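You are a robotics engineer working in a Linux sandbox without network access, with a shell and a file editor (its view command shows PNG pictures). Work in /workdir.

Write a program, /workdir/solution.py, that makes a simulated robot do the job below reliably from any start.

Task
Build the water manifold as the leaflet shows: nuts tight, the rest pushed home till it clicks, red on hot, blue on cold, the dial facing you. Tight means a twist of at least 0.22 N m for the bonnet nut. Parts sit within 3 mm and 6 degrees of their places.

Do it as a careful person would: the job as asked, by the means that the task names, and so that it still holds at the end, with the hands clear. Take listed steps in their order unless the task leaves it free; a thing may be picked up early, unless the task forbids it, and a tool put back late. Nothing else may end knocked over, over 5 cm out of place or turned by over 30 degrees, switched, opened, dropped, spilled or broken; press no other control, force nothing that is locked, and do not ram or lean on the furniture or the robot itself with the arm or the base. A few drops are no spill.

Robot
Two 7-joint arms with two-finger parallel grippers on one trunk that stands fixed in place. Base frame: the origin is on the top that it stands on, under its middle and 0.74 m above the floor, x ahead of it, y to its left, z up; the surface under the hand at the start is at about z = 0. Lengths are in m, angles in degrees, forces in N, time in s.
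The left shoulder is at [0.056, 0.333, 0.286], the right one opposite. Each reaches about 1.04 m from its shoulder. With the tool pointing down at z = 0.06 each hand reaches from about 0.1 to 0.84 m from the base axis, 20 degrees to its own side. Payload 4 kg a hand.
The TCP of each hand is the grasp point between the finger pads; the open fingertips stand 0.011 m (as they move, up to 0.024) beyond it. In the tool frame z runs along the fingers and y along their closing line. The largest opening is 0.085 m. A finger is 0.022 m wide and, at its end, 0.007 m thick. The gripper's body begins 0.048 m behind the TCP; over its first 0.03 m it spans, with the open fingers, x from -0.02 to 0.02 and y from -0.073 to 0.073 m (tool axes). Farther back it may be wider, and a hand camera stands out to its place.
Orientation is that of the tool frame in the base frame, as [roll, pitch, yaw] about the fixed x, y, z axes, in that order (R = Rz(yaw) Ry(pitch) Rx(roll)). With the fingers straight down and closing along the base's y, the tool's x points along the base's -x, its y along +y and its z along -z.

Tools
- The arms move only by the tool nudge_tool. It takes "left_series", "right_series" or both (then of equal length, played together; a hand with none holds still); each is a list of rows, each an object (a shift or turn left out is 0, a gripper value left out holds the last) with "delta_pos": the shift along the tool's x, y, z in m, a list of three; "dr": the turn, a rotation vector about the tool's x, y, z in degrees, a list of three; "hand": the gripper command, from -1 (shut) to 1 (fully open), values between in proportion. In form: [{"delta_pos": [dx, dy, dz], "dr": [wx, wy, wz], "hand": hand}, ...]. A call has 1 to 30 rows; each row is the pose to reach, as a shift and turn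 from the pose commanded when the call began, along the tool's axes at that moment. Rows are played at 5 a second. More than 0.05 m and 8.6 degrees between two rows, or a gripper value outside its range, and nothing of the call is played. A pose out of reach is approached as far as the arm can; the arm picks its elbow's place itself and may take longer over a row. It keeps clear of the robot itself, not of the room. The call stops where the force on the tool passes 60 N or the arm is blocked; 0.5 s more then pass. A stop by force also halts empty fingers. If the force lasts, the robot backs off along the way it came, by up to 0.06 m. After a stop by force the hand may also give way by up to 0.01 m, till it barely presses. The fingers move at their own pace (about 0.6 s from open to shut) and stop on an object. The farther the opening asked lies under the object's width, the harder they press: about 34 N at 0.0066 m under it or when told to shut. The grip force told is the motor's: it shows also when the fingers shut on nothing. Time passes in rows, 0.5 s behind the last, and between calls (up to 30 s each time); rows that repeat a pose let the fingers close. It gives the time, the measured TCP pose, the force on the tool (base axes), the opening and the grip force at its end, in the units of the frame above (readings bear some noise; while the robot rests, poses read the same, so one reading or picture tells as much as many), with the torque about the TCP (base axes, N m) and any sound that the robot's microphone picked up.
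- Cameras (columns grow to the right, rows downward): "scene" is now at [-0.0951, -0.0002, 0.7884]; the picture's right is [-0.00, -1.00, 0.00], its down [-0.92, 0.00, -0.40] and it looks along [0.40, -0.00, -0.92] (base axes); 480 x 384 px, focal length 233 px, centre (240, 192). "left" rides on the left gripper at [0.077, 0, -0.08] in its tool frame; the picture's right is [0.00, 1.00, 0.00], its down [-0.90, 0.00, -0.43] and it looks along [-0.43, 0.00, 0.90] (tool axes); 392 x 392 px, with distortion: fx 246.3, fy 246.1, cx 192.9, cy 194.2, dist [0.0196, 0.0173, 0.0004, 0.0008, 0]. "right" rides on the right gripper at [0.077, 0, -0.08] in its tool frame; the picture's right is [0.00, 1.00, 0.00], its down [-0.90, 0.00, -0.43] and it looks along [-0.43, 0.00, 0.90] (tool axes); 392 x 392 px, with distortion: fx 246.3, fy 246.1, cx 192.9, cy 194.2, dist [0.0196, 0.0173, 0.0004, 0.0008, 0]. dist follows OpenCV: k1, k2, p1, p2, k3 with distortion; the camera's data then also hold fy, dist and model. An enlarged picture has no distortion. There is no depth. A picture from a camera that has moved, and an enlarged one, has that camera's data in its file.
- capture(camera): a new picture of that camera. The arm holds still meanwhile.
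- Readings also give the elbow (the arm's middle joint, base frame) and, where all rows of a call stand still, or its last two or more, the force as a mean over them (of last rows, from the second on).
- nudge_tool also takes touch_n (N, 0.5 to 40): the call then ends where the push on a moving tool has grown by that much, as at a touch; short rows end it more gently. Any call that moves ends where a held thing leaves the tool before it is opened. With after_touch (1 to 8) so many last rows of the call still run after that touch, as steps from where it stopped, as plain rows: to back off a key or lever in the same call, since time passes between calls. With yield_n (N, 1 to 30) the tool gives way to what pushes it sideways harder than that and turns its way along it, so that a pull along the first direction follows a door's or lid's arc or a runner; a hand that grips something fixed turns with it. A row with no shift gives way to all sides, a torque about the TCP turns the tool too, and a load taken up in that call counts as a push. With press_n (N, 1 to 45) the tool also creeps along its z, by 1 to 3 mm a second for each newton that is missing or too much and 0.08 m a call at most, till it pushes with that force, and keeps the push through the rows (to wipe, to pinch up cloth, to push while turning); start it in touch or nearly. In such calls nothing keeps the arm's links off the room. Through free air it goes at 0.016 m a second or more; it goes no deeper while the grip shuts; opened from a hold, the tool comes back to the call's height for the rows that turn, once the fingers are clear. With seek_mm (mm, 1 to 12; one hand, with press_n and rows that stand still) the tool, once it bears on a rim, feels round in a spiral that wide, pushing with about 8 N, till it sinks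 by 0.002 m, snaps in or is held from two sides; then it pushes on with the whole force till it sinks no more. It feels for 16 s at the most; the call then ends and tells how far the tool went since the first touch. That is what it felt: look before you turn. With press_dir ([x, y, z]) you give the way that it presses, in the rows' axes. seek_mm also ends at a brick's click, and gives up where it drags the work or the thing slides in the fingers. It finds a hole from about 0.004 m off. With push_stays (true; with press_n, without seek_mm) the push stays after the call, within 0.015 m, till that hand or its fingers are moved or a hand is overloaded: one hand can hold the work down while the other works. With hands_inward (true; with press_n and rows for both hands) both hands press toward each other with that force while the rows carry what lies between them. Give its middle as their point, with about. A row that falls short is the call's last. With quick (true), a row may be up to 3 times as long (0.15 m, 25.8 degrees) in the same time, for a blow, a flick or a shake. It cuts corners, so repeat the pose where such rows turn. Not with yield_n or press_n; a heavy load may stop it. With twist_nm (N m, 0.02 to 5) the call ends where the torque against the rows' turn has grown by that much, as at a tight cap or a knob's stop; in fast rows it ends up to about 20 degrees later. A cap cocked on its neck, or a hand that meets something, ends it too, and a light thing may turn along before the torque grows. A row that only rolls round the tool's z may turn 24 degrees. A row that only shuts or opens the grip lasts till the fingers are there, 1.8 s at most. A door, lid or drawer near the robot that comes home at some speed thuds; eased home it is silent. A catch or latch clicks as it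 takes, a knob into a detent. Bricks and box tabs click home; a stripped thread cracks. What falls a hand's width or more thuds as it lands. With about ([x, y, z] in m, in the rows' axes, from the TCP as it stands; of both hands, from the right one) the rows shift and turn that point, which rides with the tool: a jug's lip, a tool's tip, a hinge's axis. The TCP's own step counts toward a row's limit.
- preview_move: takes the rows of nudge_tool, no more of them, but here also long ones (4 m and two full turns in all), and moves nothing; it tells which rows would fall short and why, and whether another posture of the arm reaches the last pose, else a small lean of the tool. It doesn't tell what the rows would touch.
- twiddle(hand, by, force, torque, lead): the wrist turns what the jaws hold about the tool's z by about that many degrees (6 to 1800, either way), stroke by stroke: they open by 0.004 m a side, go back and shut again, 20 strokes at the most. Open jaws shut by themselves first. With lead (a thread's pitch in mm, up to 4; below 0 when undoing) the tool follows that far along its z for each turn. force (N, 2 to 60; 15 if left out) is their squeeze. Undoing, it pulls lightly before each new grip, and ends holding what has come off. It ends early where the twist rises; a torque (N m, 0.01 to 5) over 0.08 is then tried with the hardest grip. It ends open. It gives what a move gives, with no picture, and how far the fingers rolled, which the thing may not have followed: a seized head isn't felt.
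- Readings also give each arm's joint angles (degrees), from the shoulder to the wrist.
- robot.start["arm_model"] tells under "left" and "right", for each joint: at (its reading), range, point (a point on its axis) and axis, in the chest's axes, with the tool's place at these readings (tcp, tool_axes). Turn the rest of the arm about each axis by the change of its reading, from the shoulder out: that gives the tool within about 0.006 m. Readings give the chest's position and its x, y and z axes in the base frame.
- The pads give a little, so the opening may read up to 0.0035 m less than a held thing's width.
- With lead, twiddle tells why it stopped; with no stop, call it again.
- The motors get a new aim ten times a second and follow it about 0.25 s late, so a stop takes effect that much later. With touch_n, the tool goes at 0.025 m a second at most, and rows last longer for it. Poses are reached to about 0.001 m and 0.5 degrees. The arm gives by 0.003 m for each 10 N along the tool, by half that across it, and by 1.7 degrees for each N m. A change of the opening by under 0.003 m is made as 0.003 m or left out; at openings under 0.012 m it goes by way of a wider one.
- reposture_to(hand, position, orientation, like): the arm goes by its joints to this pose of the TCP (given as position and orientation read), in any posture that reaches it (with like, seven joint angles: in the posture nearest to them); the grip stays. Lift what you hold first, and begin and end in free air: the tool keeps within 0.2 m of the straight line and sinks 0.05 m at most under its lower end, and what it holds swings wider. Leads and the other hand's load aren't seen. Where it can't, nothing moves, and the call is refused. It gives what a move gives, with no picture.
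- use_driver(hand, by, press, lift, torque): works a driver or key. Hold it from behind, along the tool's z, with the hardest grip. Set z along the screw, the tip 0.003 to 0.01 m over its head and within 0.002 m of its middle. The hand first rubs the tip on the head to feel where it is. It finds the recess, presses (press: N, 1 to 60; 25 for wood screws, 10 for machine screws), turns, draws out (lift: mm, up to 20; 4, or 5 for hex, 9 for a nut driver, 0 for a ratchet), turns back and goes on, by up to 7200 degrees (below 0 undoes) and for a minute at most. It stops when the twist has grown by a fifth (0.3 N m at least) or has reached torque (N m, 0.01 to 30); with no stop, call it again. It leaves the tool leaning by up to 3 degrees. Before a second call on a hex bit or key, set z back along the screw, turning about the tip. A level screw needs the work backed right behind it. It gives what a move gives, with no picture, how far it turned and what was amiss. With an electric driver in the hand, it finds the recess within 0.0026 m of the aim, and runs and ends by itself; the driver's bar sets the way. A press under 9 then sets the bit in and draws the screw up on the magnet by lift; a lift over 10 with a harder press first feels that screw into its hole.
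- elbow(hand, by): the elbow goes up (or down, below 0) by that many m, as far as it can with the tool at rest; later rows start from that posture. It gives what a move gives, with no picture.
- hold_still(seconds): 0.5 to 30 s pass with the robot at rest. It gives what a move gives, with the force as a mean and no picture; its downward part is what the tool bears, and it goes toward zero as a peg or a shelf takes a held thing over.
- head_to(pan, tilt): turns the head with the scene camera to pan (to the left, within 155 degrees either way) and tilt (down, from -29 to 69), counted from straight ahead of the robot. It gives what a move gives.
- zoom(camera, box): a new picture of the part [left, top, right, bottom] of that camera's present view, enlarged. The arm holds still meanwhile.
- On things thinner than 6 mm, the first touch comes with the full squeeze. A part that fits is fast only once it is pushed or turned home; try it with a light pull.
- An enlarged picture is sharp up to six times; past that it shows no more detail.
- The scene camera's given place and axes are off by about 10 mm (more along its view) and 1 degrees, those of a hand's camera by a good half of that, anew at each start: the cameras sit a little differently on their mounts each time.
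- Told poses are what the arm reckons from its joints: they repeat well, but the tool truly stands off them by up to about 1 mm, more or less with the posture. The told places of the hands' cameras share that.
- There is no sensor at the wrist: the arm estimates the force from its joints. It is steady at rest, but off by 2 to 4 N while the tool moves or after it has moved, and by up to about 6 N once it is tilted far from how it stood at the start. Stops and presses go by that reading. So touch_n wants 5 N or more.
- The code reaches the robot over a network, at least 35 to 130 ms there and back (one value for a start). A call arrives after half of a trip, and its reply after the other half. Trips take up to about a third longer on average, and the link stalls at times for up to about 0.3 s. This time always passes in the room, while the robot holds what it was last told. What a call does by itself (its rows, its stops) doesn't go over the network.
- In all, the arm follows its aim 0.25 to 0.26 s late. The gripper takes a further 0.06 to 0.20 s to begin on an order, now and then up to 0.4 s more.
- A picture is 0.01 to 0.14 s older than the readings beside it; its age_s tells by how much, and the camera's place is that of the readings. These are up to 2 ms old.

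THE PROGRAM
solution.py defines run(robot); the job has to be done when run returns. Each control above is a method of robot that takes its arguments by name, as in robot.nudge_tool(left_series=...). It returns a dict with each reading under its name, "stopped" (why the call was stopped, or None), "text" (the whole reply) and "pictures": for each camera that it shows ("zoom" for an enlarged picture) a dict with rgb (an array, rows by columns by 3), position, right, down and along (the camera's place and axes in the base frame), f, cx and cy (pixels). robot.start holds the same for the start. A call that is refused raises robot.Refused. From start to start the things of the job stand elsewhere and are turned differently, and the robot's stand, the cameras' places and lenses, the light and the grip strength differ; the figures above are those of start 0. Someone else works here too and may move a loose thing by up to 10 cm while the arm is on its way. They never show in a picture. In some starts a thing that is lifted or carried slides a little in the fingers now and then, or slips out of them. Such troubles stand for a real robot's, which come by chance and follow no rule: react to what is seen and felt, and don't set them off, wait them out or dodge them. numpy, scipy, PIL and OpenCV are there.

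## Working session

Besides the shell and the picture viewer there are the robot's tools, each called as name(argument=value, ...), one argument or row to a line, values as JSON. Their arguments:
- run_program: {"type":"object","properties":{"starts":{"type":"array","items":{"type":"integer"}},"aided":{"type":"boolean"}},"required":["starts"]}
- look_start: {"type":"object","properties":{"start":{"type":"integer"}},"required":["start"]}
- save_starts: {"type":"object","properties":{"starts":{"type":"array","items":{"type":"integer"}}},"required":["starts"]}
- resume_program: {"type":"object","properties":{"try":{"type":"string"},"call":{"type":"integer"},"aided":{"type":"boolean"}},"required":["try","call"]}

Start 0 reads:
clock: 0.0
left_position: [0.4405, 0.319, 0.3601]
left_orientation: [-179.9, 0.1, -179.9]
left_force: [0.0, 0.0, 0.0]
left_wrist_torque: [0.0, 0.0, 0.0]
left_finger_gap: 0.0851
left_gripper_force: 0.0
left_joint angles: [-50.6, 34.9, -92.8, 85.0, 35.1, 95.6, 141.1]
left_elbow: [0.2, 0.5201, 0.635]
right_position: [0.4522, -0.0836, 0.2783]
right_orientation: [-180.0, 0.0, -180.0]
right_force: [0.0, 0.0, 0.0]
right_wrist_torque: [0.0, 0.0, 0.0]
right_finger_gap: 0.0851
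right_gripper_force: 0.0
right_joint angles: [14.6, 24.9, -26.5, 82.8, 11.2, 74.9, 138.0]
right_elbow: [0.231, -0.2919, 0.6691]
chest position: [0.0001, 0.0001, 0.2859]
chest axes: [[1.0, 0.0, 0.0], [0.0, 1.0, 0.0], [0.0, 0.0, 1.0]]
head pan, tilt: [-0.2, 66.5]
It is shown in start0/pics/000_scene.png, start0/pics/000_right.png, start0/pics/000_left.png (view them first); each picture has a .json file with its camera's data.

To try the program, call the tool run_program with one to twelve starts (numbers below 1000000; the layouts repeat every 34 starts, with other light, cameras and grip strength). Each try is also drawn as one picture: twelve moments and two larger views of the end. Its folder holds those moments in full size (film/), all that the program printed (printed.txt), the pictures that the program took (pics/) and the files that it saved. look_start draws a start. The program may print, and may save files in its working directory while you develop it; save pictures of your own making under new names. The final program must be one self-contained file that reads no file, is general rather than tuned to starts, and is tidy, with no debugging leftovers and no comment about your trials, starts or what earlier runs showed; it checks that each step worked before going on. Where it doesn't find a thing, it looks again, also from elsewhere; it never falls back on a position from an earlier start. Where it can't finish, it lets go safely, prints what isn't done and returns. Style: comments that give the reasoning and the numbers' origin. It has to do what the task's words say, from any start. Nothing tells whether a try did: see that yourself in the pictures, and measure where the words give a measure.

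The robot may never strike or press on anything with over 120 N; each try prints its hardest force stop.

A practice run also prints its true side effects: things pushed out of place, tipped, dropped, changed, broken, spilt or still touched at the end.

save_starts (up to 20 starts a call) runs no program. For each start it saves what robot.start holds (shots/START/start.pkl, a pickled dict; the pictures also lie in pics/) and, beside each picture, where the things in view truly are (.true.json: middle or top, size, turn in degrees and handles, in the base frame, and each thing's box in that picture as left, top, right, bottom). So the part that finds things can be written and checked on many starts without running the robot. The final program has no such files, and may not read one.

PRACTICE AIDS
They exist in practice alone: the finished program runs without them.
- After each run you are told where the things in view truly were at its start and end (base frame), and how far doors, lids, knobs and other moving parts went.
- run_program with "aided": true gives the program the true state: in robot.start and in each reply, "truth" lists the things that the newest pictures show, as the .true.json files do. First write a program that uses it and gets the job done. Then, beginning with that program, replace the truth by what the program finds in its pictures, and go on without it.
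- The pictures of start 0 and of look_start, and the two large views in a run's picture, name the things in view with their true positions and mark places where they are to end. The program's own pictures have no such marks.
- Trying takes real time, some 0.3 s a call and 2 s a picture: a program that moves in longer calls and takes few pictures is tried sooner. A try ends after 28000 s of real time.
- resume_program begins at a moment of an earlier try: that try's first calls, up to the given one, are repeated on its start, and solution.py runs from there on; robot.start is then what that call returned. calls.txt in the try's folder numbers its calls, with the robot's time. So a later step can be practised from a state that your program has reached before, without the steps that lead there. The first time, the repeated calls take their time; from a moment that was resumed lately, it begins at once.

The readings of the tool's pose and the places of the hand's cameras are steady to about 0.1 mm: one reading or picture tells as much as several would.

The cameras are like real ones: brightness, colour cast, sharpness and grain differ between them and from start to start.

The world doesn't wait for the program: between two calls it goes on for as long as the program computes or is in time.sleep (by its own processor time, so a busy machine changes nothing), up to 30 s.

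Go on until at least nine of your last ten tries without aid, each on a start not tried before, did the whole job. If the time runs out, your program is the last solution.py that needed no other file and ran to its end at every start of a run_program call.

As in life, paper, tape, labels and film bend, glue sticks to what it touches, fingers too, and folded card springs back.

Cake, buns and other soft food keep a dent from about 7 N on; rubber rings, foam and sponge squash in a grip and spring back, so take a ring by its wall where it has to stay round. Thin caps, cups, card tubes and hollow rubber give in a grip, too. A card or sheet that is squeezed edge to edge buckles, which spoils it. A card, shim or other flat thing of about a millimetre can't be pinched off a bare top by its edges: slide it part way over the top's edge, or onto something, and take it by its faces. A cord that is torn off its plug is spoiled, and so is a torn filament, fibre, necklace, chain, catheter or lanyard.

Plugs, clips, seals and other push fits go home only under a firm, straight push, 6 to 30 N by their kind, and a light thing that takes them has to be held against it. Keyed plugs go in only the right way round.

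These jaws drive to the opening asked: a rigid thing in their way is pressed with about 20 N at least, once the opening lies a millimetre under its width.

```bash
cd /workdir; ls -laR . | head -50; cat start0/pics/*.json; nproc; free -g; python3 -c "import cv2, scipy, numpy; print(cv2.__version__, scipy.__version__, numpy.__version__)"
```

```text
.:
total 16
drwxr-xr-x  4 agent agent 4096 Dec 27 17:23 .
drwxr-xr-x 22 root  root  4096 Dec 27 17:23 ..
drwxr-xr-x  2 agent agent 4096 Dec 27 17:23 pics
drwxr-xr-x  3 agent agent 4096 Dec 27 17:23 start0

./pics:
total 8
drwxr-xr-x 2 agent agent 4096 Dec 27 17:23 .
drwxr-xr-x 4 agent agent 4096 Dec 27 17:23 ..

./start0:
total 12
drwxr-xr-x 3 agent agent 4096 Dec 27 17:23 .
drwxr-xr-x 4 agent agent 4096 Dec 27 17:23 ..
drwxr-xr-x 2 agent agent 4096 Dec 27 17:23 pics

./start0/pics:
total 772
drwxr-xr-x 2 agent agent   4096 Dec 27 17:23 .
drwxr-xr-x 3 agent agent   4096 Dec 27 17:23 ..
-rw-r--r-- 1 agent agent    273 Jan  1  1970 000_left.json
-rw-r--r-- 1 agent agent 231436 Jan  1  1970 000_left.png
-rw-r--r-- 1 agent agent    271 Jan  1  1970 000_right.json
-rw-r--r-- 1 agent agent 234384 Jan  1  1970 000_right.png
-rw-r--r-- 1 agent agent    198 Jan  1  1970 000_scene.json
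-rw-r--r-- 1 agent agent 297413 Jan  1  1970 000_scene.png
{"position": [0.3635, 0.319, 0.4399], "right": [-0.0019, 1.0, -0.0023], "down": [0.9025, 0.0027, 0.4308], "along": [0.4308, -0.0013, -0.9025], "f": 246.3, "cx": 192.9, "cy": 194.2, "fy": 246.1, "dist": [0.0196, 0.0173, 0.0004, 0.0008, 0], "model": "radial", "age_s": 0.027}{"position": [0.3754, -0.0832, 0.3573], "right": [0.0, 1.0, -0.0013], "down": [0.9033, 0.0004, 0.4291], "along": [0.4291, -0.0012, -0.9033], "f": 246.3, "cx": 192.9, "cy": 194.2, "fy": 246.1, "dist": [0.0196, 0.0173, 0.0004, 0.0008, 0], "model": "radial", "age_s": 0.025}{"position": [-0.0951, -0.0002, 0.7884], "right": [-0.0027, -1.0, 0.0], "down": [-0.9168, 0.0024, -0.3993], "along": [0.3993, -0.0011, -0.9168], "f": 232.8, "cx": 240.0, "cy": 192.0, "age_s": 0.052}2
               total        used        free      shared  buff/cache   available
Mem:               3           0           3           0           0           3
Swap:              0           0           0
4.12.0 1.16.1 2.3.5
```

View /workdir/start0/pics/000_scene.png

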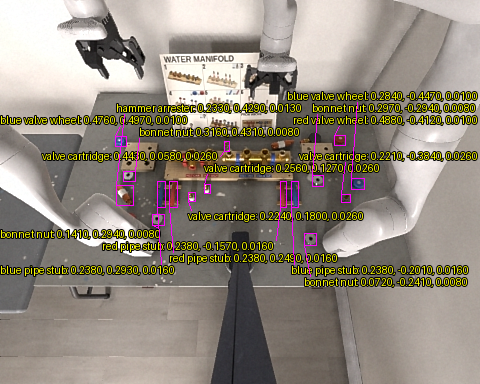

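View /workdir/start0/pics/000_right.png

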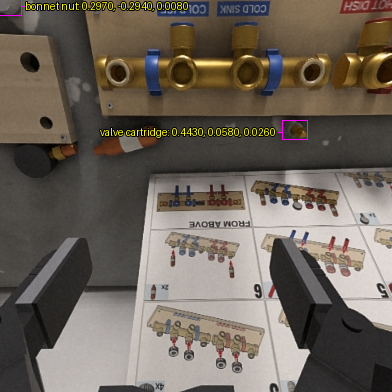

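View /workdir/start0/pics/000_left.png

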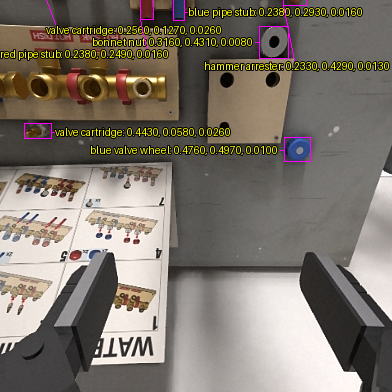

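save_starts(
  starts=[0,1,2,3,4,5,6,7,8,9,10,11,12,13,14,15,16],
)

```text
shots/0: start.pkl, pics/000_scene.true.json, pics/000_right.true.json, pics/000_left.true.json
shots/1: start.pkl, pics/000_scene.true.json, pics/000_right.true.json, pics/000_left.true.json
shots/2: start.pkl, pics/000_scene.true.json, pics/000_right.true.json, pics/000_left.true.json
shots/3: start.pkl, pics/000_scene.true.json, pics/000_right.true.json, pics/000_left.true.json
shots/4: start.pkl, pics/000_scene.true.json, pics/000_right.true.json, pics/000_left.true.json
shots/5: start.pkl, pics/000_scene.true.json, pics/000_right.true.json, pics/000_left.true.json
shots/6: start.pkl, pics/000_scene.true.json, pics/000_right.true.json, pics/000_left.true.json
shots/7: start.pkl, pics/000_scene.true.json, pics/000_right.true.json, pics/000_left.true.json
shots/8: start.pkl, pics/000_scene.true.json, pics/000_right.true.json, pics/000_left.true.json
shots/9: start.pkl, pics/000_scene.true.json, pics/000_right.true.json, pics/000_left.true.json
shots/10: start.pkl, pics/000_scene.true.json, pics/000_right.true.json, pics/000_left.true.json
shots/11: start.pkl, pics/000_scene.true.json, pics/000_right.true.json, pics/000_left.true.json
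shots/12: start.pkl, pics/000_scene.true.json, pics/000_right.true.json, pics/000_left.true.json
shots/13: start.pkl, pics/000_scene.true.json, pics/000_right.true.json, pics/000_left.true.json
shots/14: start.pkl, pics/000_scene.true.json, pics/000_right.true.json, pics/000_left.true.json
shots/15: start.pkl, pics/000_scene.true.json, pics/000_right.true.json, pics/000_left.true.json
shots/16: start.pkl, pics/000_scene.true.json, pics/000_right.true.json, pics/000_left.true.json
```

look_start(
  start=1,
)

```text
clock: 0.0
left_position: [0.4387, 0.1371, 0.3234]
left_orientation: [180.0, 0.0, 180.0]
left_force: [0.0, 0.0, 0.0]
left_wrist_torque: [0.0, 0.0, 0.0]
left_finger_gap: 0.0851
left_gripper_force: 0.0
left_joint angles: [8.8, 18.0, -25.1, 83.8, 7.6, 80.0, 145.8]
left_elbow: [0.1861, 0.3159, 0.687]
right_position: [0.4121, -0.2027, 0.3803]
right_orientation: [180.0, 0.0, -180.0]
right_force: [0.0, 0.0, 0.0]
right_wrist_torque: [0.0, 0.0, 0.0]
right_finger_gap: 0.0851
right_gripper_force: 0.0
right_joint angles: [-31.6, 21.4, -74.7, 82.6, 20.6, 91.3, 138.5]
right_elbow: [0.1811, -0.416, 0.6799]
chest position: [-0.0002, 0.0001, 0.2858]
chest axes: [[1.0, 0.0004, 0.0], [-0.0004, 1.0, 0.0], [0.0, 0.0, 1.0]]
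head pan, tilt: [-7.2, 68.8]
pictures: runs/002_start1/pics/000_scene.png, runs/002_start1/pics/000_right.png, runs/002_start1/pics/000_left.png
```

```bash
cd /workdir; ls shots/0 shots/0/pics; for f in shots/0/pics/*.true.json; do echo $f; cat $f; echo; done; python3 -c "
import pickle
d=pickle.load(open('shots/0/start.pkl','rb'))
for k,v in d.items():
    if k=='pictures':
        for c,p in v.items(): print(c,{a:(b if a!='rgb' else b.shape) for a,b in p.items()})
    else: print(k,repr(v))
"
```

```text
shots/0:
pics
start.pkl

shots/0/pics:
000_left.json
000_left.png
000_left.true.json
000_right.json
000_right.png
000_right.true.json
000_scene.json
000_scene.png
000_scene.true.json
shots/0/pics/000_left.true.json
{"time_s": 0.0, "things": [{"name": "valve cartridge", "centre": [0.256, 0.127, 0.026], "size": [0.02, 0.02, 0.052], "yaw": -137.0, "tilt": 0, "foot_top_z": [0.0, 0.052], "box": [46, -8, 65, -1]}, {"name": "valve cartridge", "centre": [0.224, 0.18, 0.026], "size": [0.02, 0.02, 0.052], "yaw": -85.0, "tilt": 0, "foot_top_z": [0.0, 0.052]}, {"name": "valve cartridge", "centre": [0.221, -0.384, 0.026], "size": [0.02, 0.02, 0.052], "yaw": -142.0, "tilt": 0, "foot_top_z": [0.0, 0.052]}, {"name": "valve cartridge", "centre": [0.443, 0.058, 0.026], "size": [0.02, 0.02, 0.052], "yaw": -55.0, "tilt": 0, "foot_top_z": [0.0, 0.052], "box": [24, 123, 51, 138]}, {"name": "bonnet nut", "centre": [0.141, 0.294, 0.008], "size": [0.038, 0.038, 0.015], "yaw": 175.0, "tilt": 0, "foot_top_z": [0.0, 0.015]}, {"name": "red pipe stub", "centre": [0.238, -0.157, 0.016], "size": [0.016, 0.016, 0.1], "yaw": -90.0, "tilt": 90, "foot_top_z": [0.007, 0.025]}, {"name": "bonnet nut", "centre": [0.316, 0.431, 0.008], "size": [0.038, 0.038, 0.015], "yaw": -137.0, "tilt": 0, "foot_top_z":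 [0.0, 0.015], "box": [259, 26, 288, 58]}, {"name": "red valve wheel", "centre": [0.488, -0.412, 0.01], "size": [0.039, 0.039, 0.019], "yaw": 21.0, "tilt": 0, "foot_top_z": [0.0, 0.019]}, {"name": "red pipe stub", "centre": [0.238, 0.249, 0.016], "size": [0.016, 0.016, 0.1], "yaw": -90.0, "tilt": 90, "foot_top_z": [0.007, 0.025], "box": [140, -6, 153, 19]}, {"name": "bonnet nut", "centre": [0.297, -0.294, 0.008], "size": [0.038, 0.038, 0.015], "yaw": 116.0, "tilt": 0, "foot_top_z": [0.0, 0.015]}, {"name": "blue valve wheel", "centre": [0.476, 0.497, 0.01], "size": [0.039, 0.039, 0.019], "yaw": -123.0, "tilt": 0, "foot_top_z": [0.0, 0.019], "box": [284, 137, 310, 161]}, {"name": "blue pipe stub", "centre": [0.238, -0.201, 0.016], "size": [0.016, 0.016, 0.1], "yaw": -90.0, "tilt": 90, "foot_top_z": [0.007, 0.025]}, {"name": "bonnet nut", "centre": [0.072, -0.241, 0.008], "size": [0.038, 0.038, 0.015], "yaw": -100.0, "tilt": 0, "foot_top_z": [0.0, 0.015]}, {"name": "blue valve wheel", "centre": [0.284, -0.447, 0.01], "size": [0.039, 0.039, 0.019], "yaw": -48.0, "tilt": 0, "foot_top_z": [0.0, 0.019]}, {"name": "blue pipe stub", "centre": [0.238, 0.293, 0.016], "size": [0.016, 0.016, 0.1], "yaw": -90.0, "tilt": 90, "foot_top_z": [0.007, 0.025], "box": [173, -6, 184, 20]}, {"name": "hammer arrester", "centre": [0.233, 0.429, 0.013], "size": [0.026, 0.026, 0.096], "yaw": -47.0, "tilt": 91, "foot_top_z": [-0.005, 0.03], "box": [283, -7, 306, 5]}]}
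shots/0/pics/000_right.true.json
{"time_s": 0.0, "things": [{"name": "valve cartridge", "centre": [0.256, 0.127, 0.026], "size": [0.02, 0.02, 0.052], "yaw": -137.0, "tilt": 0, "foot_top_z": [0.0, 0.052]}, {"name": "valve cartridge", "centre": [0.224, 0.18, 0.026], "size": [0.02, 0.02, 0.052], "yaw": -85.0, "tilt": 0, "foot_top_z": [0.0, 0.052]}, {"name": "valve cartridge", "centre": [0.221, -0.384, 0.026], "size": [0.02, 0.02, 0.052], "yaw": -142.0, "tilt": 0, "foot_top_z": [0.0, 0.052]}, {"name": "valve cartridge", "centre": [0.443, 0.058, 0.026], "size": [0.02, 0.02, 0.052], "yaw": -55.0, "tilt": 0, "foot_top_z": [0.0, 0.052], "box": [282, 120, 307, 139]}, {"name": "bonnet nut", "centre": [0.141, 0.294, 0.008], "size": [0.038, 0.038, 0.015], "yaw": 175.0, "tilt": 0, "foot_top_z": [0.0, 0.015]}, {"name": "red pipe stub", "centre": [0.238, -0.157, 0.016], "size": [0.016, 0.016, 0.1], "yaw": -90.0, "tilt": 90, "foot_top_z": [0.007, 0.025]}, {"name": "bonnet nut", "centre": [0.316, 0.431, 0.008], "size": [0.038, 0.038, 0.015], "yaw": -137.0, "tilt": 0, "foot_top_z": [0.0, 0.015]}, {"name": "red valve wheel", "centre": [0.488, -0.412, 0.01], "size": [0.039, 0.039, 0.019], "yaw": 21.0, "tilt": 0, "foot_top_z": [0.0, 0.019]}, {"name": "red pipe stub", "centre": [0.238, 0.249, 0.016], "size": [0.016, 0.016, 0.1], "yaw": -90.0, "tilt": 90, "foot_top_z": [0.007, 0.025]}, {"name": "bonnet nut", "centre": [0.297, -0.294, 0.008], "size": [0.038, 0.038, 0.015], "yaw": 116.0, "tilt": 0, "foot_top_z": [0.0, 0.015], "box": [-13, -12, 21, 15]}, {"name": "blue valve wheel", "centre": [0.476, 0.497, 0.01], "size": [0.039, 0.039, 0.019], "yaw": -123.0, "tilt": 0, "foot_top_z": [0.0, 0.019]}, {"name": "blue pipe stub", "centre": [0.238, -0.201, 0.016], "size": [0.016, 0.016, 0.1], "yaw": -90.0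, "tilt": 90, "foot_top_z": [0.007, 0.025]}, {"name": "bonnet nut", "centre": [0.072, -0.241, 0.008], "size": [0.038, 0.038, 0.015], "yaw": -100.0, "tilt": 0, "foot_top_z": [0.0, 0.015]}, {"name": "blue valve wheel", "centre": [0.284, -0.447, 0.01], "size": [0.039, 0.039, 0.019], "yaw": -48.0, "tilt": 0, "foot_top_z": [0.0, 0.019]}, {"name": "blue pipe stub", "centre": [0.238, 0.293, 0.016], "size": [0.016, 0.016, 0.1], "yaw": -90.0, "tilt": 90, "foot_top_z": [0.007, 0.025]}, {"name": "hammer arrester", "centre": [0.233, 0.429, 0.013], "size": [0.026, 0.026, 0.096], "yaw": -47.0, "tilt": 91, "foot_top_z": [-0.005, 0.03]}]}
shots/0/pics/000_scene.true.json
{"time_s": 0.0, "things": [{"name": "valve cartridge", "centre": [0.256, 0.127, 0.026], "size": [0.02, 0.02, 0.052], "yaw": -137.0, "tilt": 0, "foot_top_z": [0.0, 0.052], "box": [204, 184, 210, 193]}, {"name": "valve cartridge", "centre": [0.224, 0.18, 0.026], "size": [0.02, 0.02, 0.052], "yaw": -85.0, "tilt": 0, "foot_top_z": [0.0, 0.052], "box": [188, 192, 195, 201]}, {"name": "valve cartridge", "centre": [0.221, -0.384, 0.026], "size": [0.02, 0.02, 0.052], "yaw": -142.0, "tilt": 0, "foot_top_z": [0.0, 0.052], "box": [341, 194, 350, 202]}, {"name": "valve cartridge", "centre": [0.443, 0.058, 0.026], "size": [0.02, 0.02, 0.052], "yaw": -55.0, "tilt": 0, "foot_top_z": [0.0, 0.052], "box": [224, 141, 229, 151]}, {"name": "bonnet nut", "centre": [0.141, 0.294, 0.008], "size": [0.038, 0.038, 0.015], "yaw": 175.0, "tilt": 0, "foot_top_z": [0.0, 0.015], "box": [152, 214, 164, 225]}, {"name": "red pipe stub", "centre": [0.238, -0.157, 0.016], "size": [0.016, 0.016, 0.1], "yaw": -90.0, "tilt": 90, "foot_top_z": [0.007, 0.025], "box": [280, 181, 286, 207]}, {"name": "bonnet nut", "centre": [0.316, 0.431, 0.008], "size": [0.038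, 0.038, 0.015], "yaw": -137.0, "tilt": 0, "foot_top_z": [0.0, 0.015], "box": [123, 171, 135, 181]}, {"name": "red valve wheel", "centre": [0.488, -0.412, 0.01], "size": [0.039, 0.039, 0.019], "yaw": 21.0, "tilt": 0, "foot_top_z": [0.0, 0.019], "box": [334, 135, 345, 145]}, {"name": "red pipe stub", "centre": [0.238, 0.249, 0.016], "size": [0.016, 0.016, 0.1], "yaw": -90.0, "tilt": 90, "foot_top_z": [0.007, 0.025], "box": [169, 181, 177, 207]}, {"name": "bonnet nut", "centre": [0.297, -0.294, 0.008], "size": [0.038, 0.038, 0.015], "yaw": 116.0, "tilt": 0, "foot_top_z": [0.0, 0.015], "box": [312, 175, 323, 186]}, {"name": "blue valve wheel", "centre": [0.476, 0.497, 0.01], "size": [0.039, 0.039, 0.019], "yaw": -123.0, "tilt": 0, "foot_top_z": [0.0, 0.019], "box": [115, 136, 126, 146]}, {"name": "blue pipe stub", "centre": [0.238, -0.201, 0.016], "size": [0.016, 0.016, 0.1], "yaw": -90.0, "tilt": 90, "foot_top_z": [0.007, 0.025], "box": [291, 181, 298, 207]}, {"name": "bonnet nut", "centre": [0.072, -0.241, 0.008], "size": [0.038, 0.038, 0.015], "yaw": -100.0, "tilt": 0, "foot_top_z": [0.0, 0.015], "box": [304, 233, 316, 245]}, {"name": "blue valve wheel", "centre": [0.284, -0.447, 0.01], "size": [0.039, 0.039, 0.019], "yaw": -48.0, "tilt": 0, "foot_top_z": [0.0, 0.019], "box": [351, 178, 364, 189]}, {"name": "blue pipe stub", "centre": [0.238, 0.293, 0.016], "size": [0.016, 0.016, 0.1], "yaw": -90.0, "tilt": 90, "foot_top_z": [0.007, 0.025], "box": [157, 181, 165, 207]}, {"name": "hammer arrester", "centre": [0.233, 0.429, 0.013], "size": [0.026, 0.026, 0.096], "yaw": -47.0, "tilt": 91, "foot_top_z": [-0.005, 0.03], "box": [116, 185, 133, 205]}]}
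stopped None
text 'clock: 0.0\nleft_position: [0.4405, 0.319, 0.3601]\nleft_orientation: [-179.9, 0.1, -179.9]\nleft_force: [0.0, 0.0, 0.0]\nleft_wrist_torque: [0.0, 0.0, 0.0]\nleft_finger_gap: 0.0851\nleft_gripper_force: 0.0\nleft_joint angles: [-50.6, 34.9, -92.8, 85.0, 35.1, 95.6, 141.1]\nleft_elbow: [0.2, 0.5201, 0.635]\nright_position: [0.4522, -0.0836, 0.2783]\nright_orientation: [-180.0, 0.0, -180.0]\nright_force: [0.0, 0.0, 0.0]\nright_wrist_torque: [0.0, 0.0, 0.0]\nright_finger_gap: 0.0851\nright_gripper_force: 0.0\nright_joint angles: [14.6, 24.9, -26.5, 82.8, 11.2, 74.9, 138.0]\nright_elbow: [0.231, -0.2919, 0.6691]\nchest position: [0.0001, 0.0001, 0.2859]\nchest axes: [[1.0, 0.0, 0.0], [0.0, 1.0, 0.0], [0.0, 0.0, 1.0]]\nhead pan, tilt: [-0.2, 66.5]'
clock 0.0
left_position [0.4405, 0.319, 0.3601]
left_orientation [-179.9, 0.1, -179.9]
left_force [0.0, 0.0, 0.0]
left_wrist_torque [0.0, 0.0, 0.0]
left_finger_gap 0.0851
left_gripper_force 0.0
left_joint angles [-50.6, 34.9, -92.8, 85.0, 35.1, 95.6, 141.1]
left_elbow [0.2, 0.5201, 0.635]
right_position [0.4522, -0.0836, 0.2783]
right_orientation [-180.0, 0.0, -180.0]
right_force [0.0, 0.0, 0.0]
right_wrist_torque [0.0, 0.0, 0.0]
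right_finger_gap 0.0851
right_gripper_force 0.0
right_joint angles [14.6, 24.9, -26.5, 82.8, 11.2, 74.9, 138.0]
right_elbow [0.231, -0.2919, 0.6691]
chest position [0.0001, 0.0001, 0.2859]
chest axes [[1.0, 0.0, 0.0], [0.0, 1.0, 0.0], [0.0, 0.0, 1.0]]
head pan, tilt [-0.2, 66.5]
scene {'position': array([-9.510e-02, -2.000e-04,  7.884e-01]), 'right': array([-0.0027, -1.    ,  0.    ]), 'down': array([-0.9168,  0.0024, -0.3993]), 'along': array([ 0.3993, -0.0011, -0.9168]), 'f': 232.8, 'cx': 240.0, 'cy': 192.0, 'age_s': 0.052, 'rgb': (384, 480, 3)}
right {'position': array([ 0.3754, -0.0832,  0.3573]), 'right': array([ 0.    ,  1.    , -0.0013]), 'down': array([9.033e-01, 4.000e-04, 4.291e-01]), 'along': array([ 0.4291, -0.0012, -0.9033]), 'f': 246.3, 'cx': 192.9, 'cy': 194.2, 'fy': 246.1, 'dist': array([0.0196, 0.0173, 0.0004, 0.0008, 0.    ]), 'model': 'radial', 'age_s': 0.025, 'rgb': (392, 392, 3)}
left {'position': array([0.3635, 0.319 , 0.4399]), 'right': array([-0.0019,  1.    , -0.0023]), 'down': array([0.9025, 0.0027, 0.4308]), 'along': array([ 0.4308, -0.0013, -0.9025]), 'f': 246.3, 'cx': 192.9, 'cy': 194.2, 'fy': 246.1, 'dist': array([0.0196, 0.0173, 0.0004, 0.0008, 0.    ]), 'model': 'radial', 'age_s': 0.027, 'rgb': (392, 392, 3)}
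arm_model {'left': {'at': [-50.58, 34.89, -92.81, 84.99, 35.07, 95.6, 141.06], 'range': [[-175.0, 175.0], [-126.0, 126.0], [-175.0, 175.0], [2.0, 145.0], [-175.0, 175.0], [-117.0, 117.0], [-175.0, 175.0]], 'point': [[0.06, 0.33, -0.1283], [0.0558, 0.3334, 0.0], [0.1273, 0.4304, 0.1726], [0.2002, 0.5195, 0.3488], [0.3582, 0.3856, 0.3732], [0.4401, 0.3194, 0.3838], [0.4403, 0.3191, 0.2163]], 'axis': [[0.0, 0.0, -1.0], [-0.7725, 0.635, 0.0], [0.3632, 0.4419, 0.8203], [0.5581, 0.6017, -0.5713], [0.7749, -0.6242, 0.0996], [0.6272, 0.7788, 0.0005], [0.0019, -0.0009, -1.0]], 'slides': [False, False, False, False, False, False, False], 'tcp': [0.4406, 0.3189, 0.0743], 'tool_axes': [[-1.0, -0.0016, -0.0019], [-0.0016, 1.0, -0.0009], [0.0019, -0.0009, -1.0]]}, 'right': {'at': [14.64, 24.91, -26.51, 82.83, 11.23, 74.88, 138.04], 'range': [[-175.0, 175.0], [-126.0, 126.0], [-175.0, 175.0], [2.0, 145.0], [-175.0, 175.0], [-117.0, 117.0], [-175.0, 175.0]], 'point': [[0.06, -0.33, -0.1283], [0.0614, -0.3352, 0.0], [0.1487, -0.319, 0.1908], [0.2305, -0.2917, 0.3828], [0.3762, -0.1523, 0.3297], [0.4522, -0.0838, 0.3021], [0.4521, -0.0837, 0.1346]], 'axis': [[0.0, 0.0, 1.0], [-0.2528, 0.9675, 0.0], [-0.4075, -0.1065, -0.907], [-0.6179, 0.7634, 0.188], [-0.718, -0.6454, 0.2607], [-0.6685, 0.7437, 0.0001], [0.0, -0.0001, 1.0]], 'slides': [False, False, False, False, False, False, False], 'tcp': [0.4521, -0.0837, -0.0074], 'tool_axes': [[-1.0, 0.0002, 0.0], [0.0002, 1.0, 0.0001], [0.0, 0.0001, -1.0]]}}
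```

View /workdir/runs/002_start1/pics/000_scene.png

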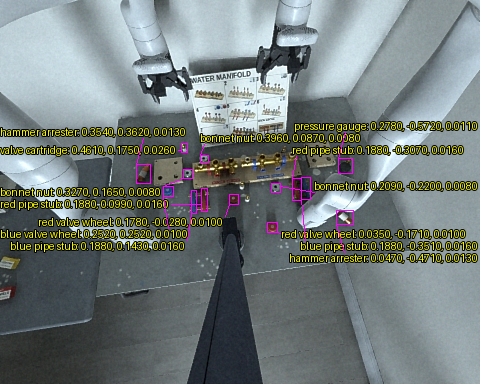

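```bash
cd /workdir; mkdir -p dev; cat > dev/base.py <<'EOF'
import numpy as np, cv2, math
from scipy.spatial.transform import Rotation as Rot

def rpy2R(o): return Rot.from_euler('xyz', o, degrees=True).as_matrix()
def R2rpy(R): return Rot.from_matrix(R).as_euler('xyz', degrees=True)
def down(yaw=0.0, tilt=0.0):
    return Rot.from_euler('z', yaw, degrees=True).as_matrix() @ Rot.from_euler('y', tilt, degrees=True).as_matrix() @ np.diag([-1.,1,-1])

class X:
    def __init__(s, robot):
        s.r=robot; s.last=robot.start
    def pose(s,h): return np.array(s.last[h+'_position']), rpy2R(s.last[h+'_orientation'])
    def rows(s,h,p,R,hand=None,step=0.045,ang=8):
        p0,R0=s.pose(h)
        d=R0.T@(np.array(p)-p0); w=Rot.from_matrix(R0.T@R).as_rotvec(degrees=True)
        n=max(1,int(np.ceil(max(np.linalg.norm(d)/step,np.linalg.norm(w)/ang))))
        out=[]
        for i in range(1,n+1):
            row={'delta_pos':(d*i/n).tolist(),'dr':(w*i/n).tolist()}
            if hand is not None: row['hand']=hand
            out.append(row)
        return out
    def go(s,h,p,R,hand=None,**kw):
        rows=s.rows(h,p,R,hand)
        s.last=s.r.nudge_tool(**{h+'_series':rows[:30]},**kw)
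        if len(rows)>30: return s.go(h,p,R,hand,**kw)
        return s.last
def save(name,pic):
    cv2.imwrite(name,cv2.cvtColor(np.asarray(pic['rgb']),cv2.COLOR_RGB2BGR))
EOF
cat dev/base.py > solution.py; cat >> solution.py <<'EOF'
def run(robot):
    x=X(robot)
    r=x.go('left',[0.35,0.45,0.35],down())
    print(r['text']); print(r.keys(), r['pictures'].keys())
    r=x.go('right',[0.45,0.07,0.30],down(0,-10))
    print(r['text'])
    r=robot.capture(camera='right'); print(r['text'], r['pictures'].keys())
    for b in ([0,0,392,392],[100,100,300,300]):
        r=robot.zoom(camera='right',box=b); print(r['text']); print({k:(v if k!='rgb' else v.shape) for k,v in r['pictures']['zoom'].items()})
    r=x.go('right',[0.35,-0.45,0.35],down())
    for b in ([150,45,290,145],[160,50,230,105],[210,50,280,105],[160,95,230,150],[210,95,280,150],[110,130,240,230],[240,130,370,230]):
        r=robot.zoom(camera='scene',box=b); print(r['text']); print({k:(v if k!='rgb' else v.shape) for k,v in r['pictures']['zoom'].items()})
EOF
```

```text
(no output)
```

run_program(
  starts=[0],
  aided=true,
)

```text
start 0: the program ran to its end; ended at 8 s after 13 calls; force stops 0; side effects: none; picture: runs/003_start0/film.png
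truly, at the start (base frame, m): valve cartridge middle [0.256, 0.127, 0.026], turned -137.0 degrees; valve cartridge middle [0.224, 0.18, 0.026], turned -85.0 degrees; valve cartridge middle [0.221, -0.384, 0.026], turned -142.0 degrees; valve cartridge middle [0.443, 0.058, 0.026], turned -55.0 degrees; bonnet nut middle [0.141, 0.294, 0.008], turned 175.0 degrees; red pipe stub middle [0.238, -0.157, 0.016], turned -90.0 degrees; bonnet nut middle [0.316, 0.431, 0.008], turned -137.0 degrees; red valve wheel middle [0.488, -0.412, 0.01], turned 21.0 degrees; red pipe stub middle [0.238, 0.249, 0.016], turned -90.0 degrees; bonnet nut middle [0.297, -0.294, 0.008], turned 116.0 degrees; blue valve wheel middle [0.476, 0.497, 0.01], turned -123.0 degrees; blue pipe stub middle [0.238, -0.201, 0.016], turned -90.0 degrees; bonnet nut middle [0.072, -0.241, 0.008], turned -100.0 degrees; blue valve wheel middle [0.284, -0.447, 0.01], turned -48.0 degrees; blue pipe stub middle [0.238, 0.293, 0.016], turned -90.0 degrees; hammer arrester middle [0.233, 0.429, 0.013], turned -47.0 degrees
truly, at the end (base frame, m): valve cartridge middle [0.256, 0.127, 0.026], turned -137.0 degrees; valve cartridge middle [0.224, 0.18, 0.026], turned -85.0 degrees; valve cartridge middle [0.221, -0.384, 0.026], turned -142.0 degrees; valve cartridge middle [0.443, 0.058, 0.026], turned -55.0 degrees; bonnet nut middle [0.141, 0.294, 0.008], turned 175.0 degrees; red pipe stub middle [0.238, -0.157, 0.016], turned -90.0 degrees; bonnet nut middle [0.316, 0.431, 0.008], turned -137.0 degrees; red valve wheel middle [0.488, -0.412, 0.01], turned 21.0 degrees; red pipe stub middle [0.238, 0.249, 0.016], turned -90.0 degrees; bonnet nut middle [0.297, -0.294, 0.008], turned 116.0 degrees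; blue valve wheel middle [0.476, 0.497, 0.01], turned -123.0 degrees; blue pipe stub middle [0.238, -0.201, 0.016], turned -90.0 degrees; bonnet nut middle [0.072, -0.241, 0.008], turned -100.0 degrees; blue valve wheel middle [0.284, -0.447, 0.01], turned -48.0 degrees; blue pipe stub middle [0.238, 0.293, 0.016], turned -90.0 degrees; hammer arrester middle [0.233, 0.429, 0.013], turned -47.0 degrees
 and cy of its own
{'position': array([0.3603, 0.0706, 0.3644]), 'right': array([-0.0039,  1.    , -0.0037]), 'down': array([0.8175, 0.0053, 0.5759]), 'along': array([ 5.759e-01, -7.000e-04, -8.175e-01]), 'f': 484.2, 'cx': 182.3, 'cy': 184.7, 'age_s': 0.033, 'rgb': (392, 392, 3)}
3.43 times; it has an f, cx and cy of its own
{'position': array([-9.500e-02, -1.000e-04,  7.885e-01]), 'right': array([-2.7e-03, -1.0e+00,  2.0e-04]), 'down': array([-0.9168,  0.0025, -0.3993]), 'along': array([ 0.3993, -0.0012, -0.9168]), 'f': 798.3, 'cx': 308.6, 'cy': 524.6, 'age_s': 0.04, 'rgb': (384, 480, 3)}
6.86 times; it has an f, cx and cy of its own
{'position': array([-9.500e-02, -1.000e-04,  7.885e-01]), 'right': array([-2.7e-03, -1.0e+00,  2.0e-04]), 'down': array([-0.9168,  0.0024, -0.3992]), 'along': array([ 0.3992, -0.0012, -0.9168]), 'f': 1596.6, 'cx': 548.6, 'cy': 977.1, 'age_s': 0.03, 'rgb': (384, 480, 3)}
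6.86 times; it has an f, cx and cy of its own
{'position': array([-9.500e-02, -1.000e-04,  7.885e-01]), 'right': array([-2.7e-03, -1.0e+00,  2.0e-04]), 'down': array([-0.9168,  0.0024, -0.3992]), 'along': array([ 0.3992, -0.0012, -0.9169]), 'f': 1596.6, 'cx': 205.7, 'cy': 977.1, 'age_s': 0.031, 'rgb': (384, 480, 3)}
6.86 times; it has an f, cx and cy of its own
{'position': array([-9.500e-02, -1.000e-04,  7.885e-01]), 'right': array([-2.7e-03, -1.0e+00,  2.0e-04]), 'down': array([-0.9168,  0.0024, -0.3992]), 'along': array([ 0.3992, -0.0012, -0.9168]), 'f': 1596.6, 'cx': 548.6, 'cy': 668.6, 'age_s': 0.054, 'rgb': (384, 480, 3)}
6.86 times; it has an f, cx and cy of its own
{'position': array([-9.500e-02, -1.000e-04,  7.885e-01]), 'right': array([-2.7e-03, -1.0e+00,  2.0e-04]), 'down': array([-0.9168,  0.0024, -0.3993]), 'along': array([ 0.3992, -0.0012, -0.9168]), 'f': 1596.6, 'cx': 205.7, 'cy': 668.6, 'age_s': 0.055, 'rgb': (384, 480, 3)}
3.69 times; it has an f, cx and cy of its own
{'position': array([-9.500e-02, -1.000e-04,  7.885e-01]), 'right': array([-2.7e-03, -1.0e+00,  2.0e-04]), 'down': array([-0.9168,  0.0024, -0.3993]), 'along': array([ 0.3993, -0.0012, -0.9168]), 'f': 859.7, 'cx': 480.0, 'cy': 236.3, 'age_s': 0.045, 'rgb': (384, 480, 3)}
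3.69 times; it has an f, cx and cy of its own
{'position': array([-9.500e-02, -1.000e-04,  7.885e-01]), 'right': array([-2.7e-03, -1.0e+00,  2.0e-04]), 'down': array([-0.9168,  0.0024, -0.3993]), 'along': array([ 0.3993, -0.0012, -0.9168]), 'f': 859.7, 'cx': 0.0, 'cy': 236.3, 'age_s': 0.045, 'rgb': (384, 480, 3)}
```

```bash
cd /workdir; ls runs/003_start0 runs/003_start0/pics | grep -v json; cat runs/003_start0/calls.txt; head -60 runs/003_start0/printed.txt | cut -c1-250
```

```text
runs/003_start0:
calls.txt
film
film.png
pics
printed.txt
solution.py

runs/003_start0/pics:
000_left.png
000_right.png
000_scene.png
003_right.png
004_zoom.png
005_zoom.png
008_zoom.png
009_zoom.png
010_zoom.png
011_zoom.png
012_zoom.png
013_zoom.png
014_zoom.png
1 1.5 s nudge_tool
2 2.9 s nudge_tool
3 3.0 s capture
4 3.1 s zoom
5 3.2 s zoom
6 7.5 s nudge_tool
7 7.6 s zoom
8 7.7 s zoom
9 7.8 s zoom
10 7.8 s zoom
11 8.1 s zoom
12 8.1 s zoom
13 8.2 s zoom
clock: 1.5
left_position: [0.3494, 0.4499, 0.3496]
left_orientation: [-179.9, 0.2, -179.9]
left_force: [-0.6, 0.4, -1.0]
left_wrist_torque: [0.03, -0.09, -0.01]
left_finger_gap: 0.0851
left_gripper_force: 0.1
left_joint angles: [-84.0, 40.1, -111.3, 97.0, 37.3, 97.8, 152.9]
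left_elbow: [0.074, 0.5969, 0.6111]
right_position: [0.4521, -0.0835, 0.2782]
right_orientation: [-180.0, 0.0, -180.0]
right_force: [-0.2, 0.4, 0.3]
right_wrist_torque: [0.03, -0.04, -0.06]
right_finger_gap: 0.0851
right_gripper_force: 0.0
right_joint angles: [14.6, 24.9, -26.5, 82.8, 11.2, 74.9, 138.0]
right_elbow: [0.231, -0.2919, 0.6691]
left joints allow a turn about the tool's z of: [40.0, -360.0]
chest position: [0.0001, 0.0001, 0.2859]
chest axes: [[1.0, 0.0001, 0.0], [-0.0001, 1.0, 0.0], [0.0, 0.0, 1.0]]
head pan, tilt: [-0.2, 66.5]
dict_keys(['stopped', 'text', 'clock', 'left_position', 'left_orientation', 'left_force', 'left_wrist_torque', 'left_finger_gap', 'left_gripper_force', 'left_joint angles', 'left_elbow', 'right_position', 'right_orientation', 'right_force', 'right_wr
clock: 2.9
left_position: [0.3501, 0.4501, 0.3505]
left_orientation: [180.0, 0.1, -179.9]
left_force: [-0.8, 0.6, -1.0]
left_wrist_torque: [-0.04, -0.12, -0.01]
left_finger_gap: 0.0851
left_gripper_force: 0.1
left_joint angles: [-83.7, 40.0, -111.1, 96.7, 37.3, 98.0, 152.9]
left_elbow: [0.0751, 0.5962, 0.6121]
right_position: [0.45, 0.0706, 0.2996]
right_orientation: [-179.7, 9.7, -179.8]
right_force: [0.6, -0.2, -2.5]
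right_wrist_torque: [0.01, 0.04, 0.01]
right_finger_gap: 0.0851
right_gripper_force: 0.0
right_joint angles: [36.5, 32.8, -25.0, 66.8, 22.0, 78.5, 119.2]
right_elbow: [0.2449, -0.2001, 0.641]
right joints allow a turn about the tool's z of: [340.0, -70.0]
chest position: [0.0001, 0.0001, 0.2859]
chest axes: [[1.0, 0.0, 0.0], [0.0, 1.0, 0.0], [0.0, 0.0, 1.0]]
head pan, tilt: [-0.2, 66.5]
taken dict_keys(['right'])
1.02 times; it has an f, cx and cy of its own
{'position': array([0.3603, 0.0708, 0.3644]), 'right': array([-0.0039,  1.    , -0.0043]), 'down': array([0.8175, 0.0057, 0.5759]), 'along': array([ 0.5759, -0.0012, -0.8175]), 'f': 250.7, 'cx': 193.3, 'cy': 194.4, 'age_s': 0.032, 'rgb': (392, 392, 3
1.97 times; it has an f, cx and cy of its own
{'position': array([0.3603, 0.0706, 0.3644]), 'right': array([-0.0039,  1.    , -0.0037]), 'down': array([0.8175, 0.0053, 0.5759]), 'along': array([ 5.759e-01, -7.000e-04, -8.175e-01]), 'f': 484.2, 'cx': 182.3, 'cy': 184.7, 'age_s': 0.033, 'rgb': (39
3.43 times; it has an f, cx and cy of its own
{'position': array([-9.500e-02, -1.000e-04,  7.885e-01]), 'right': array([-2.7e-03, -1.0e+00,  2.0e-04]), 'down': array([-0.9168,  0.0025, -0.3993]), 'along': array([ 0.3993, -0.0012, -0.9168]), 'f': 798.3, 'cx': 308.6, 'cy': 524.6, 'age_s': 0.04, 'r
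6.86 times; it has an f, cx and cy of its own
{'position': array([-9.500e-02, -1.000e-04,  7.885e-01]), 'right': array([-2.7e-03, -1.0e+00,  2.0e-04]), 'down': array([-0.9168,  0.0024, -0.3992]), 'along': array([ 0.3992, -0.0012, -0.9168]), 'f': 1596.6, 'cx': 548.6, 'cy': 977.1, 'age_s': 0.03, '
6.86 times; it has an f, cx and cy of its own
{'position': array([-9.500e-02, -1.000e-04,  7.885e-01]), 'right': array([-2.7e-03, -1.0e+00,  2.0e-04]), 'down': array([-0.9168,  0.0024, -0.3992]), 'along': array([ 0.3992, -0.0012, -0.9169]), 'f': 1596.6, 'cx': 205.7, 'cy': 977.1, 'age_s': 0.031, 
6.86 times; it has an f, cx and cy of its own
{'position': array([-9.500e-02, -1.000e-04,  7.885e-01]), 'right': array([-2.7e-03, -1.0e+00,  2.0e-04]), 'down': array([-0.9168,  0.0024, -0.3992]), 'along': array([ 0.3992, -0.0012, -0.9168]), 'f': 1596.6, 'cx': 548.6, 'cy': 668.6, 'age_s': 0.054, 
6.86 times; it has an f, cx and cy of its own
{'position': array([-9.500e-02, -1.000e-04,  7.885e-01]), 'right': array([-2.7e-03, -1.0e+00,  2.0e-04]), 'down': array([-0.9168,  0.0024, -0.3993]), 'along': array([ 0.3992, -0.0012, -0.9168]), 'f': 1596.6, 'cx': 205.7, 'cy': 668.6, 'age_s': 0.055, 
3.69 times; it has an f, cx and cy of its own
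{'position': array([-9.500e-02, -1.000e-04,  7.885e-01]), 'right': array([-2.7e-03, -1.0e+00,  2.0e-04]), 'down': array([-0.9168,  0.0024, -0.3993]), 'along': array([ 0.3993, -0.0012, -0.9168]), 'f': 859.7, 'cx': 480.0, 'cy': 236.3, 'age_s': 0.045, '
```

View /workdir/runs/003_start0/pics/008_zoom.png

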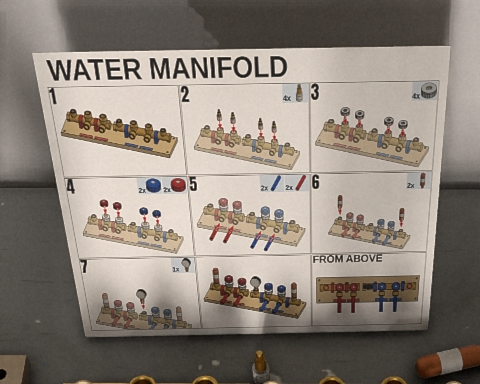

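```bash
cd /workdir; cat > dev/tile.py <<'EOF'
#!/usr/bin/env python3
import sys, cv2, numpy as np
# usage: tile.py out cols scale files...   (a file may end in :r to be turned by 180 degrees)
out=sys.argv[1]; cols=int(sys.argv[2]); sc=float(sys.argv[3]); ims=[]
for f in sys.argv[4:]:
    rot=f.endswith(':r'); f=f[:-2] if rot else f
    im=cv2.imread(f)
    if rot: im=im[::-1,::-1].copy()
    im=cv2.resize(im,None,fx=sc,fy=sc,interpolation=cv2.INTER_CUBIC if sc>1 else cv2.INTER_AREA)
    cv2.putText(im,f.split('/')[-1][:-4],(2,11),0,0.4,(0,255,255),1)
    ims.append(im)
h=max(i.shape[0] for i in ims); w=max(i.shape[1] for i in ims)
rows=(len(ims)+cols-1)//cols
o=np.zeros((rows*h,cols*w,3),np.uint8)
for k,i in enumerate(ims): o[k//cols*h:k//cols*h+i.shape[0],k%cols*w:k%cols*w+i.shape[1]]=i
cv2.imwrite(out,o)
EOF
chmod +x dev/tile.py; P=runs/003_start0/pics; dev/tile.py /tmp/a.png 2 1.4 $P/009_zoom.png $P/010_zoom.png $P/011_zoom.png $P/012_zoom.png; dev/tile.py /tmp/b.png 2 1.4 $P/013_zoom.png $P/014_zoom.png
```

```text
(no output)
```

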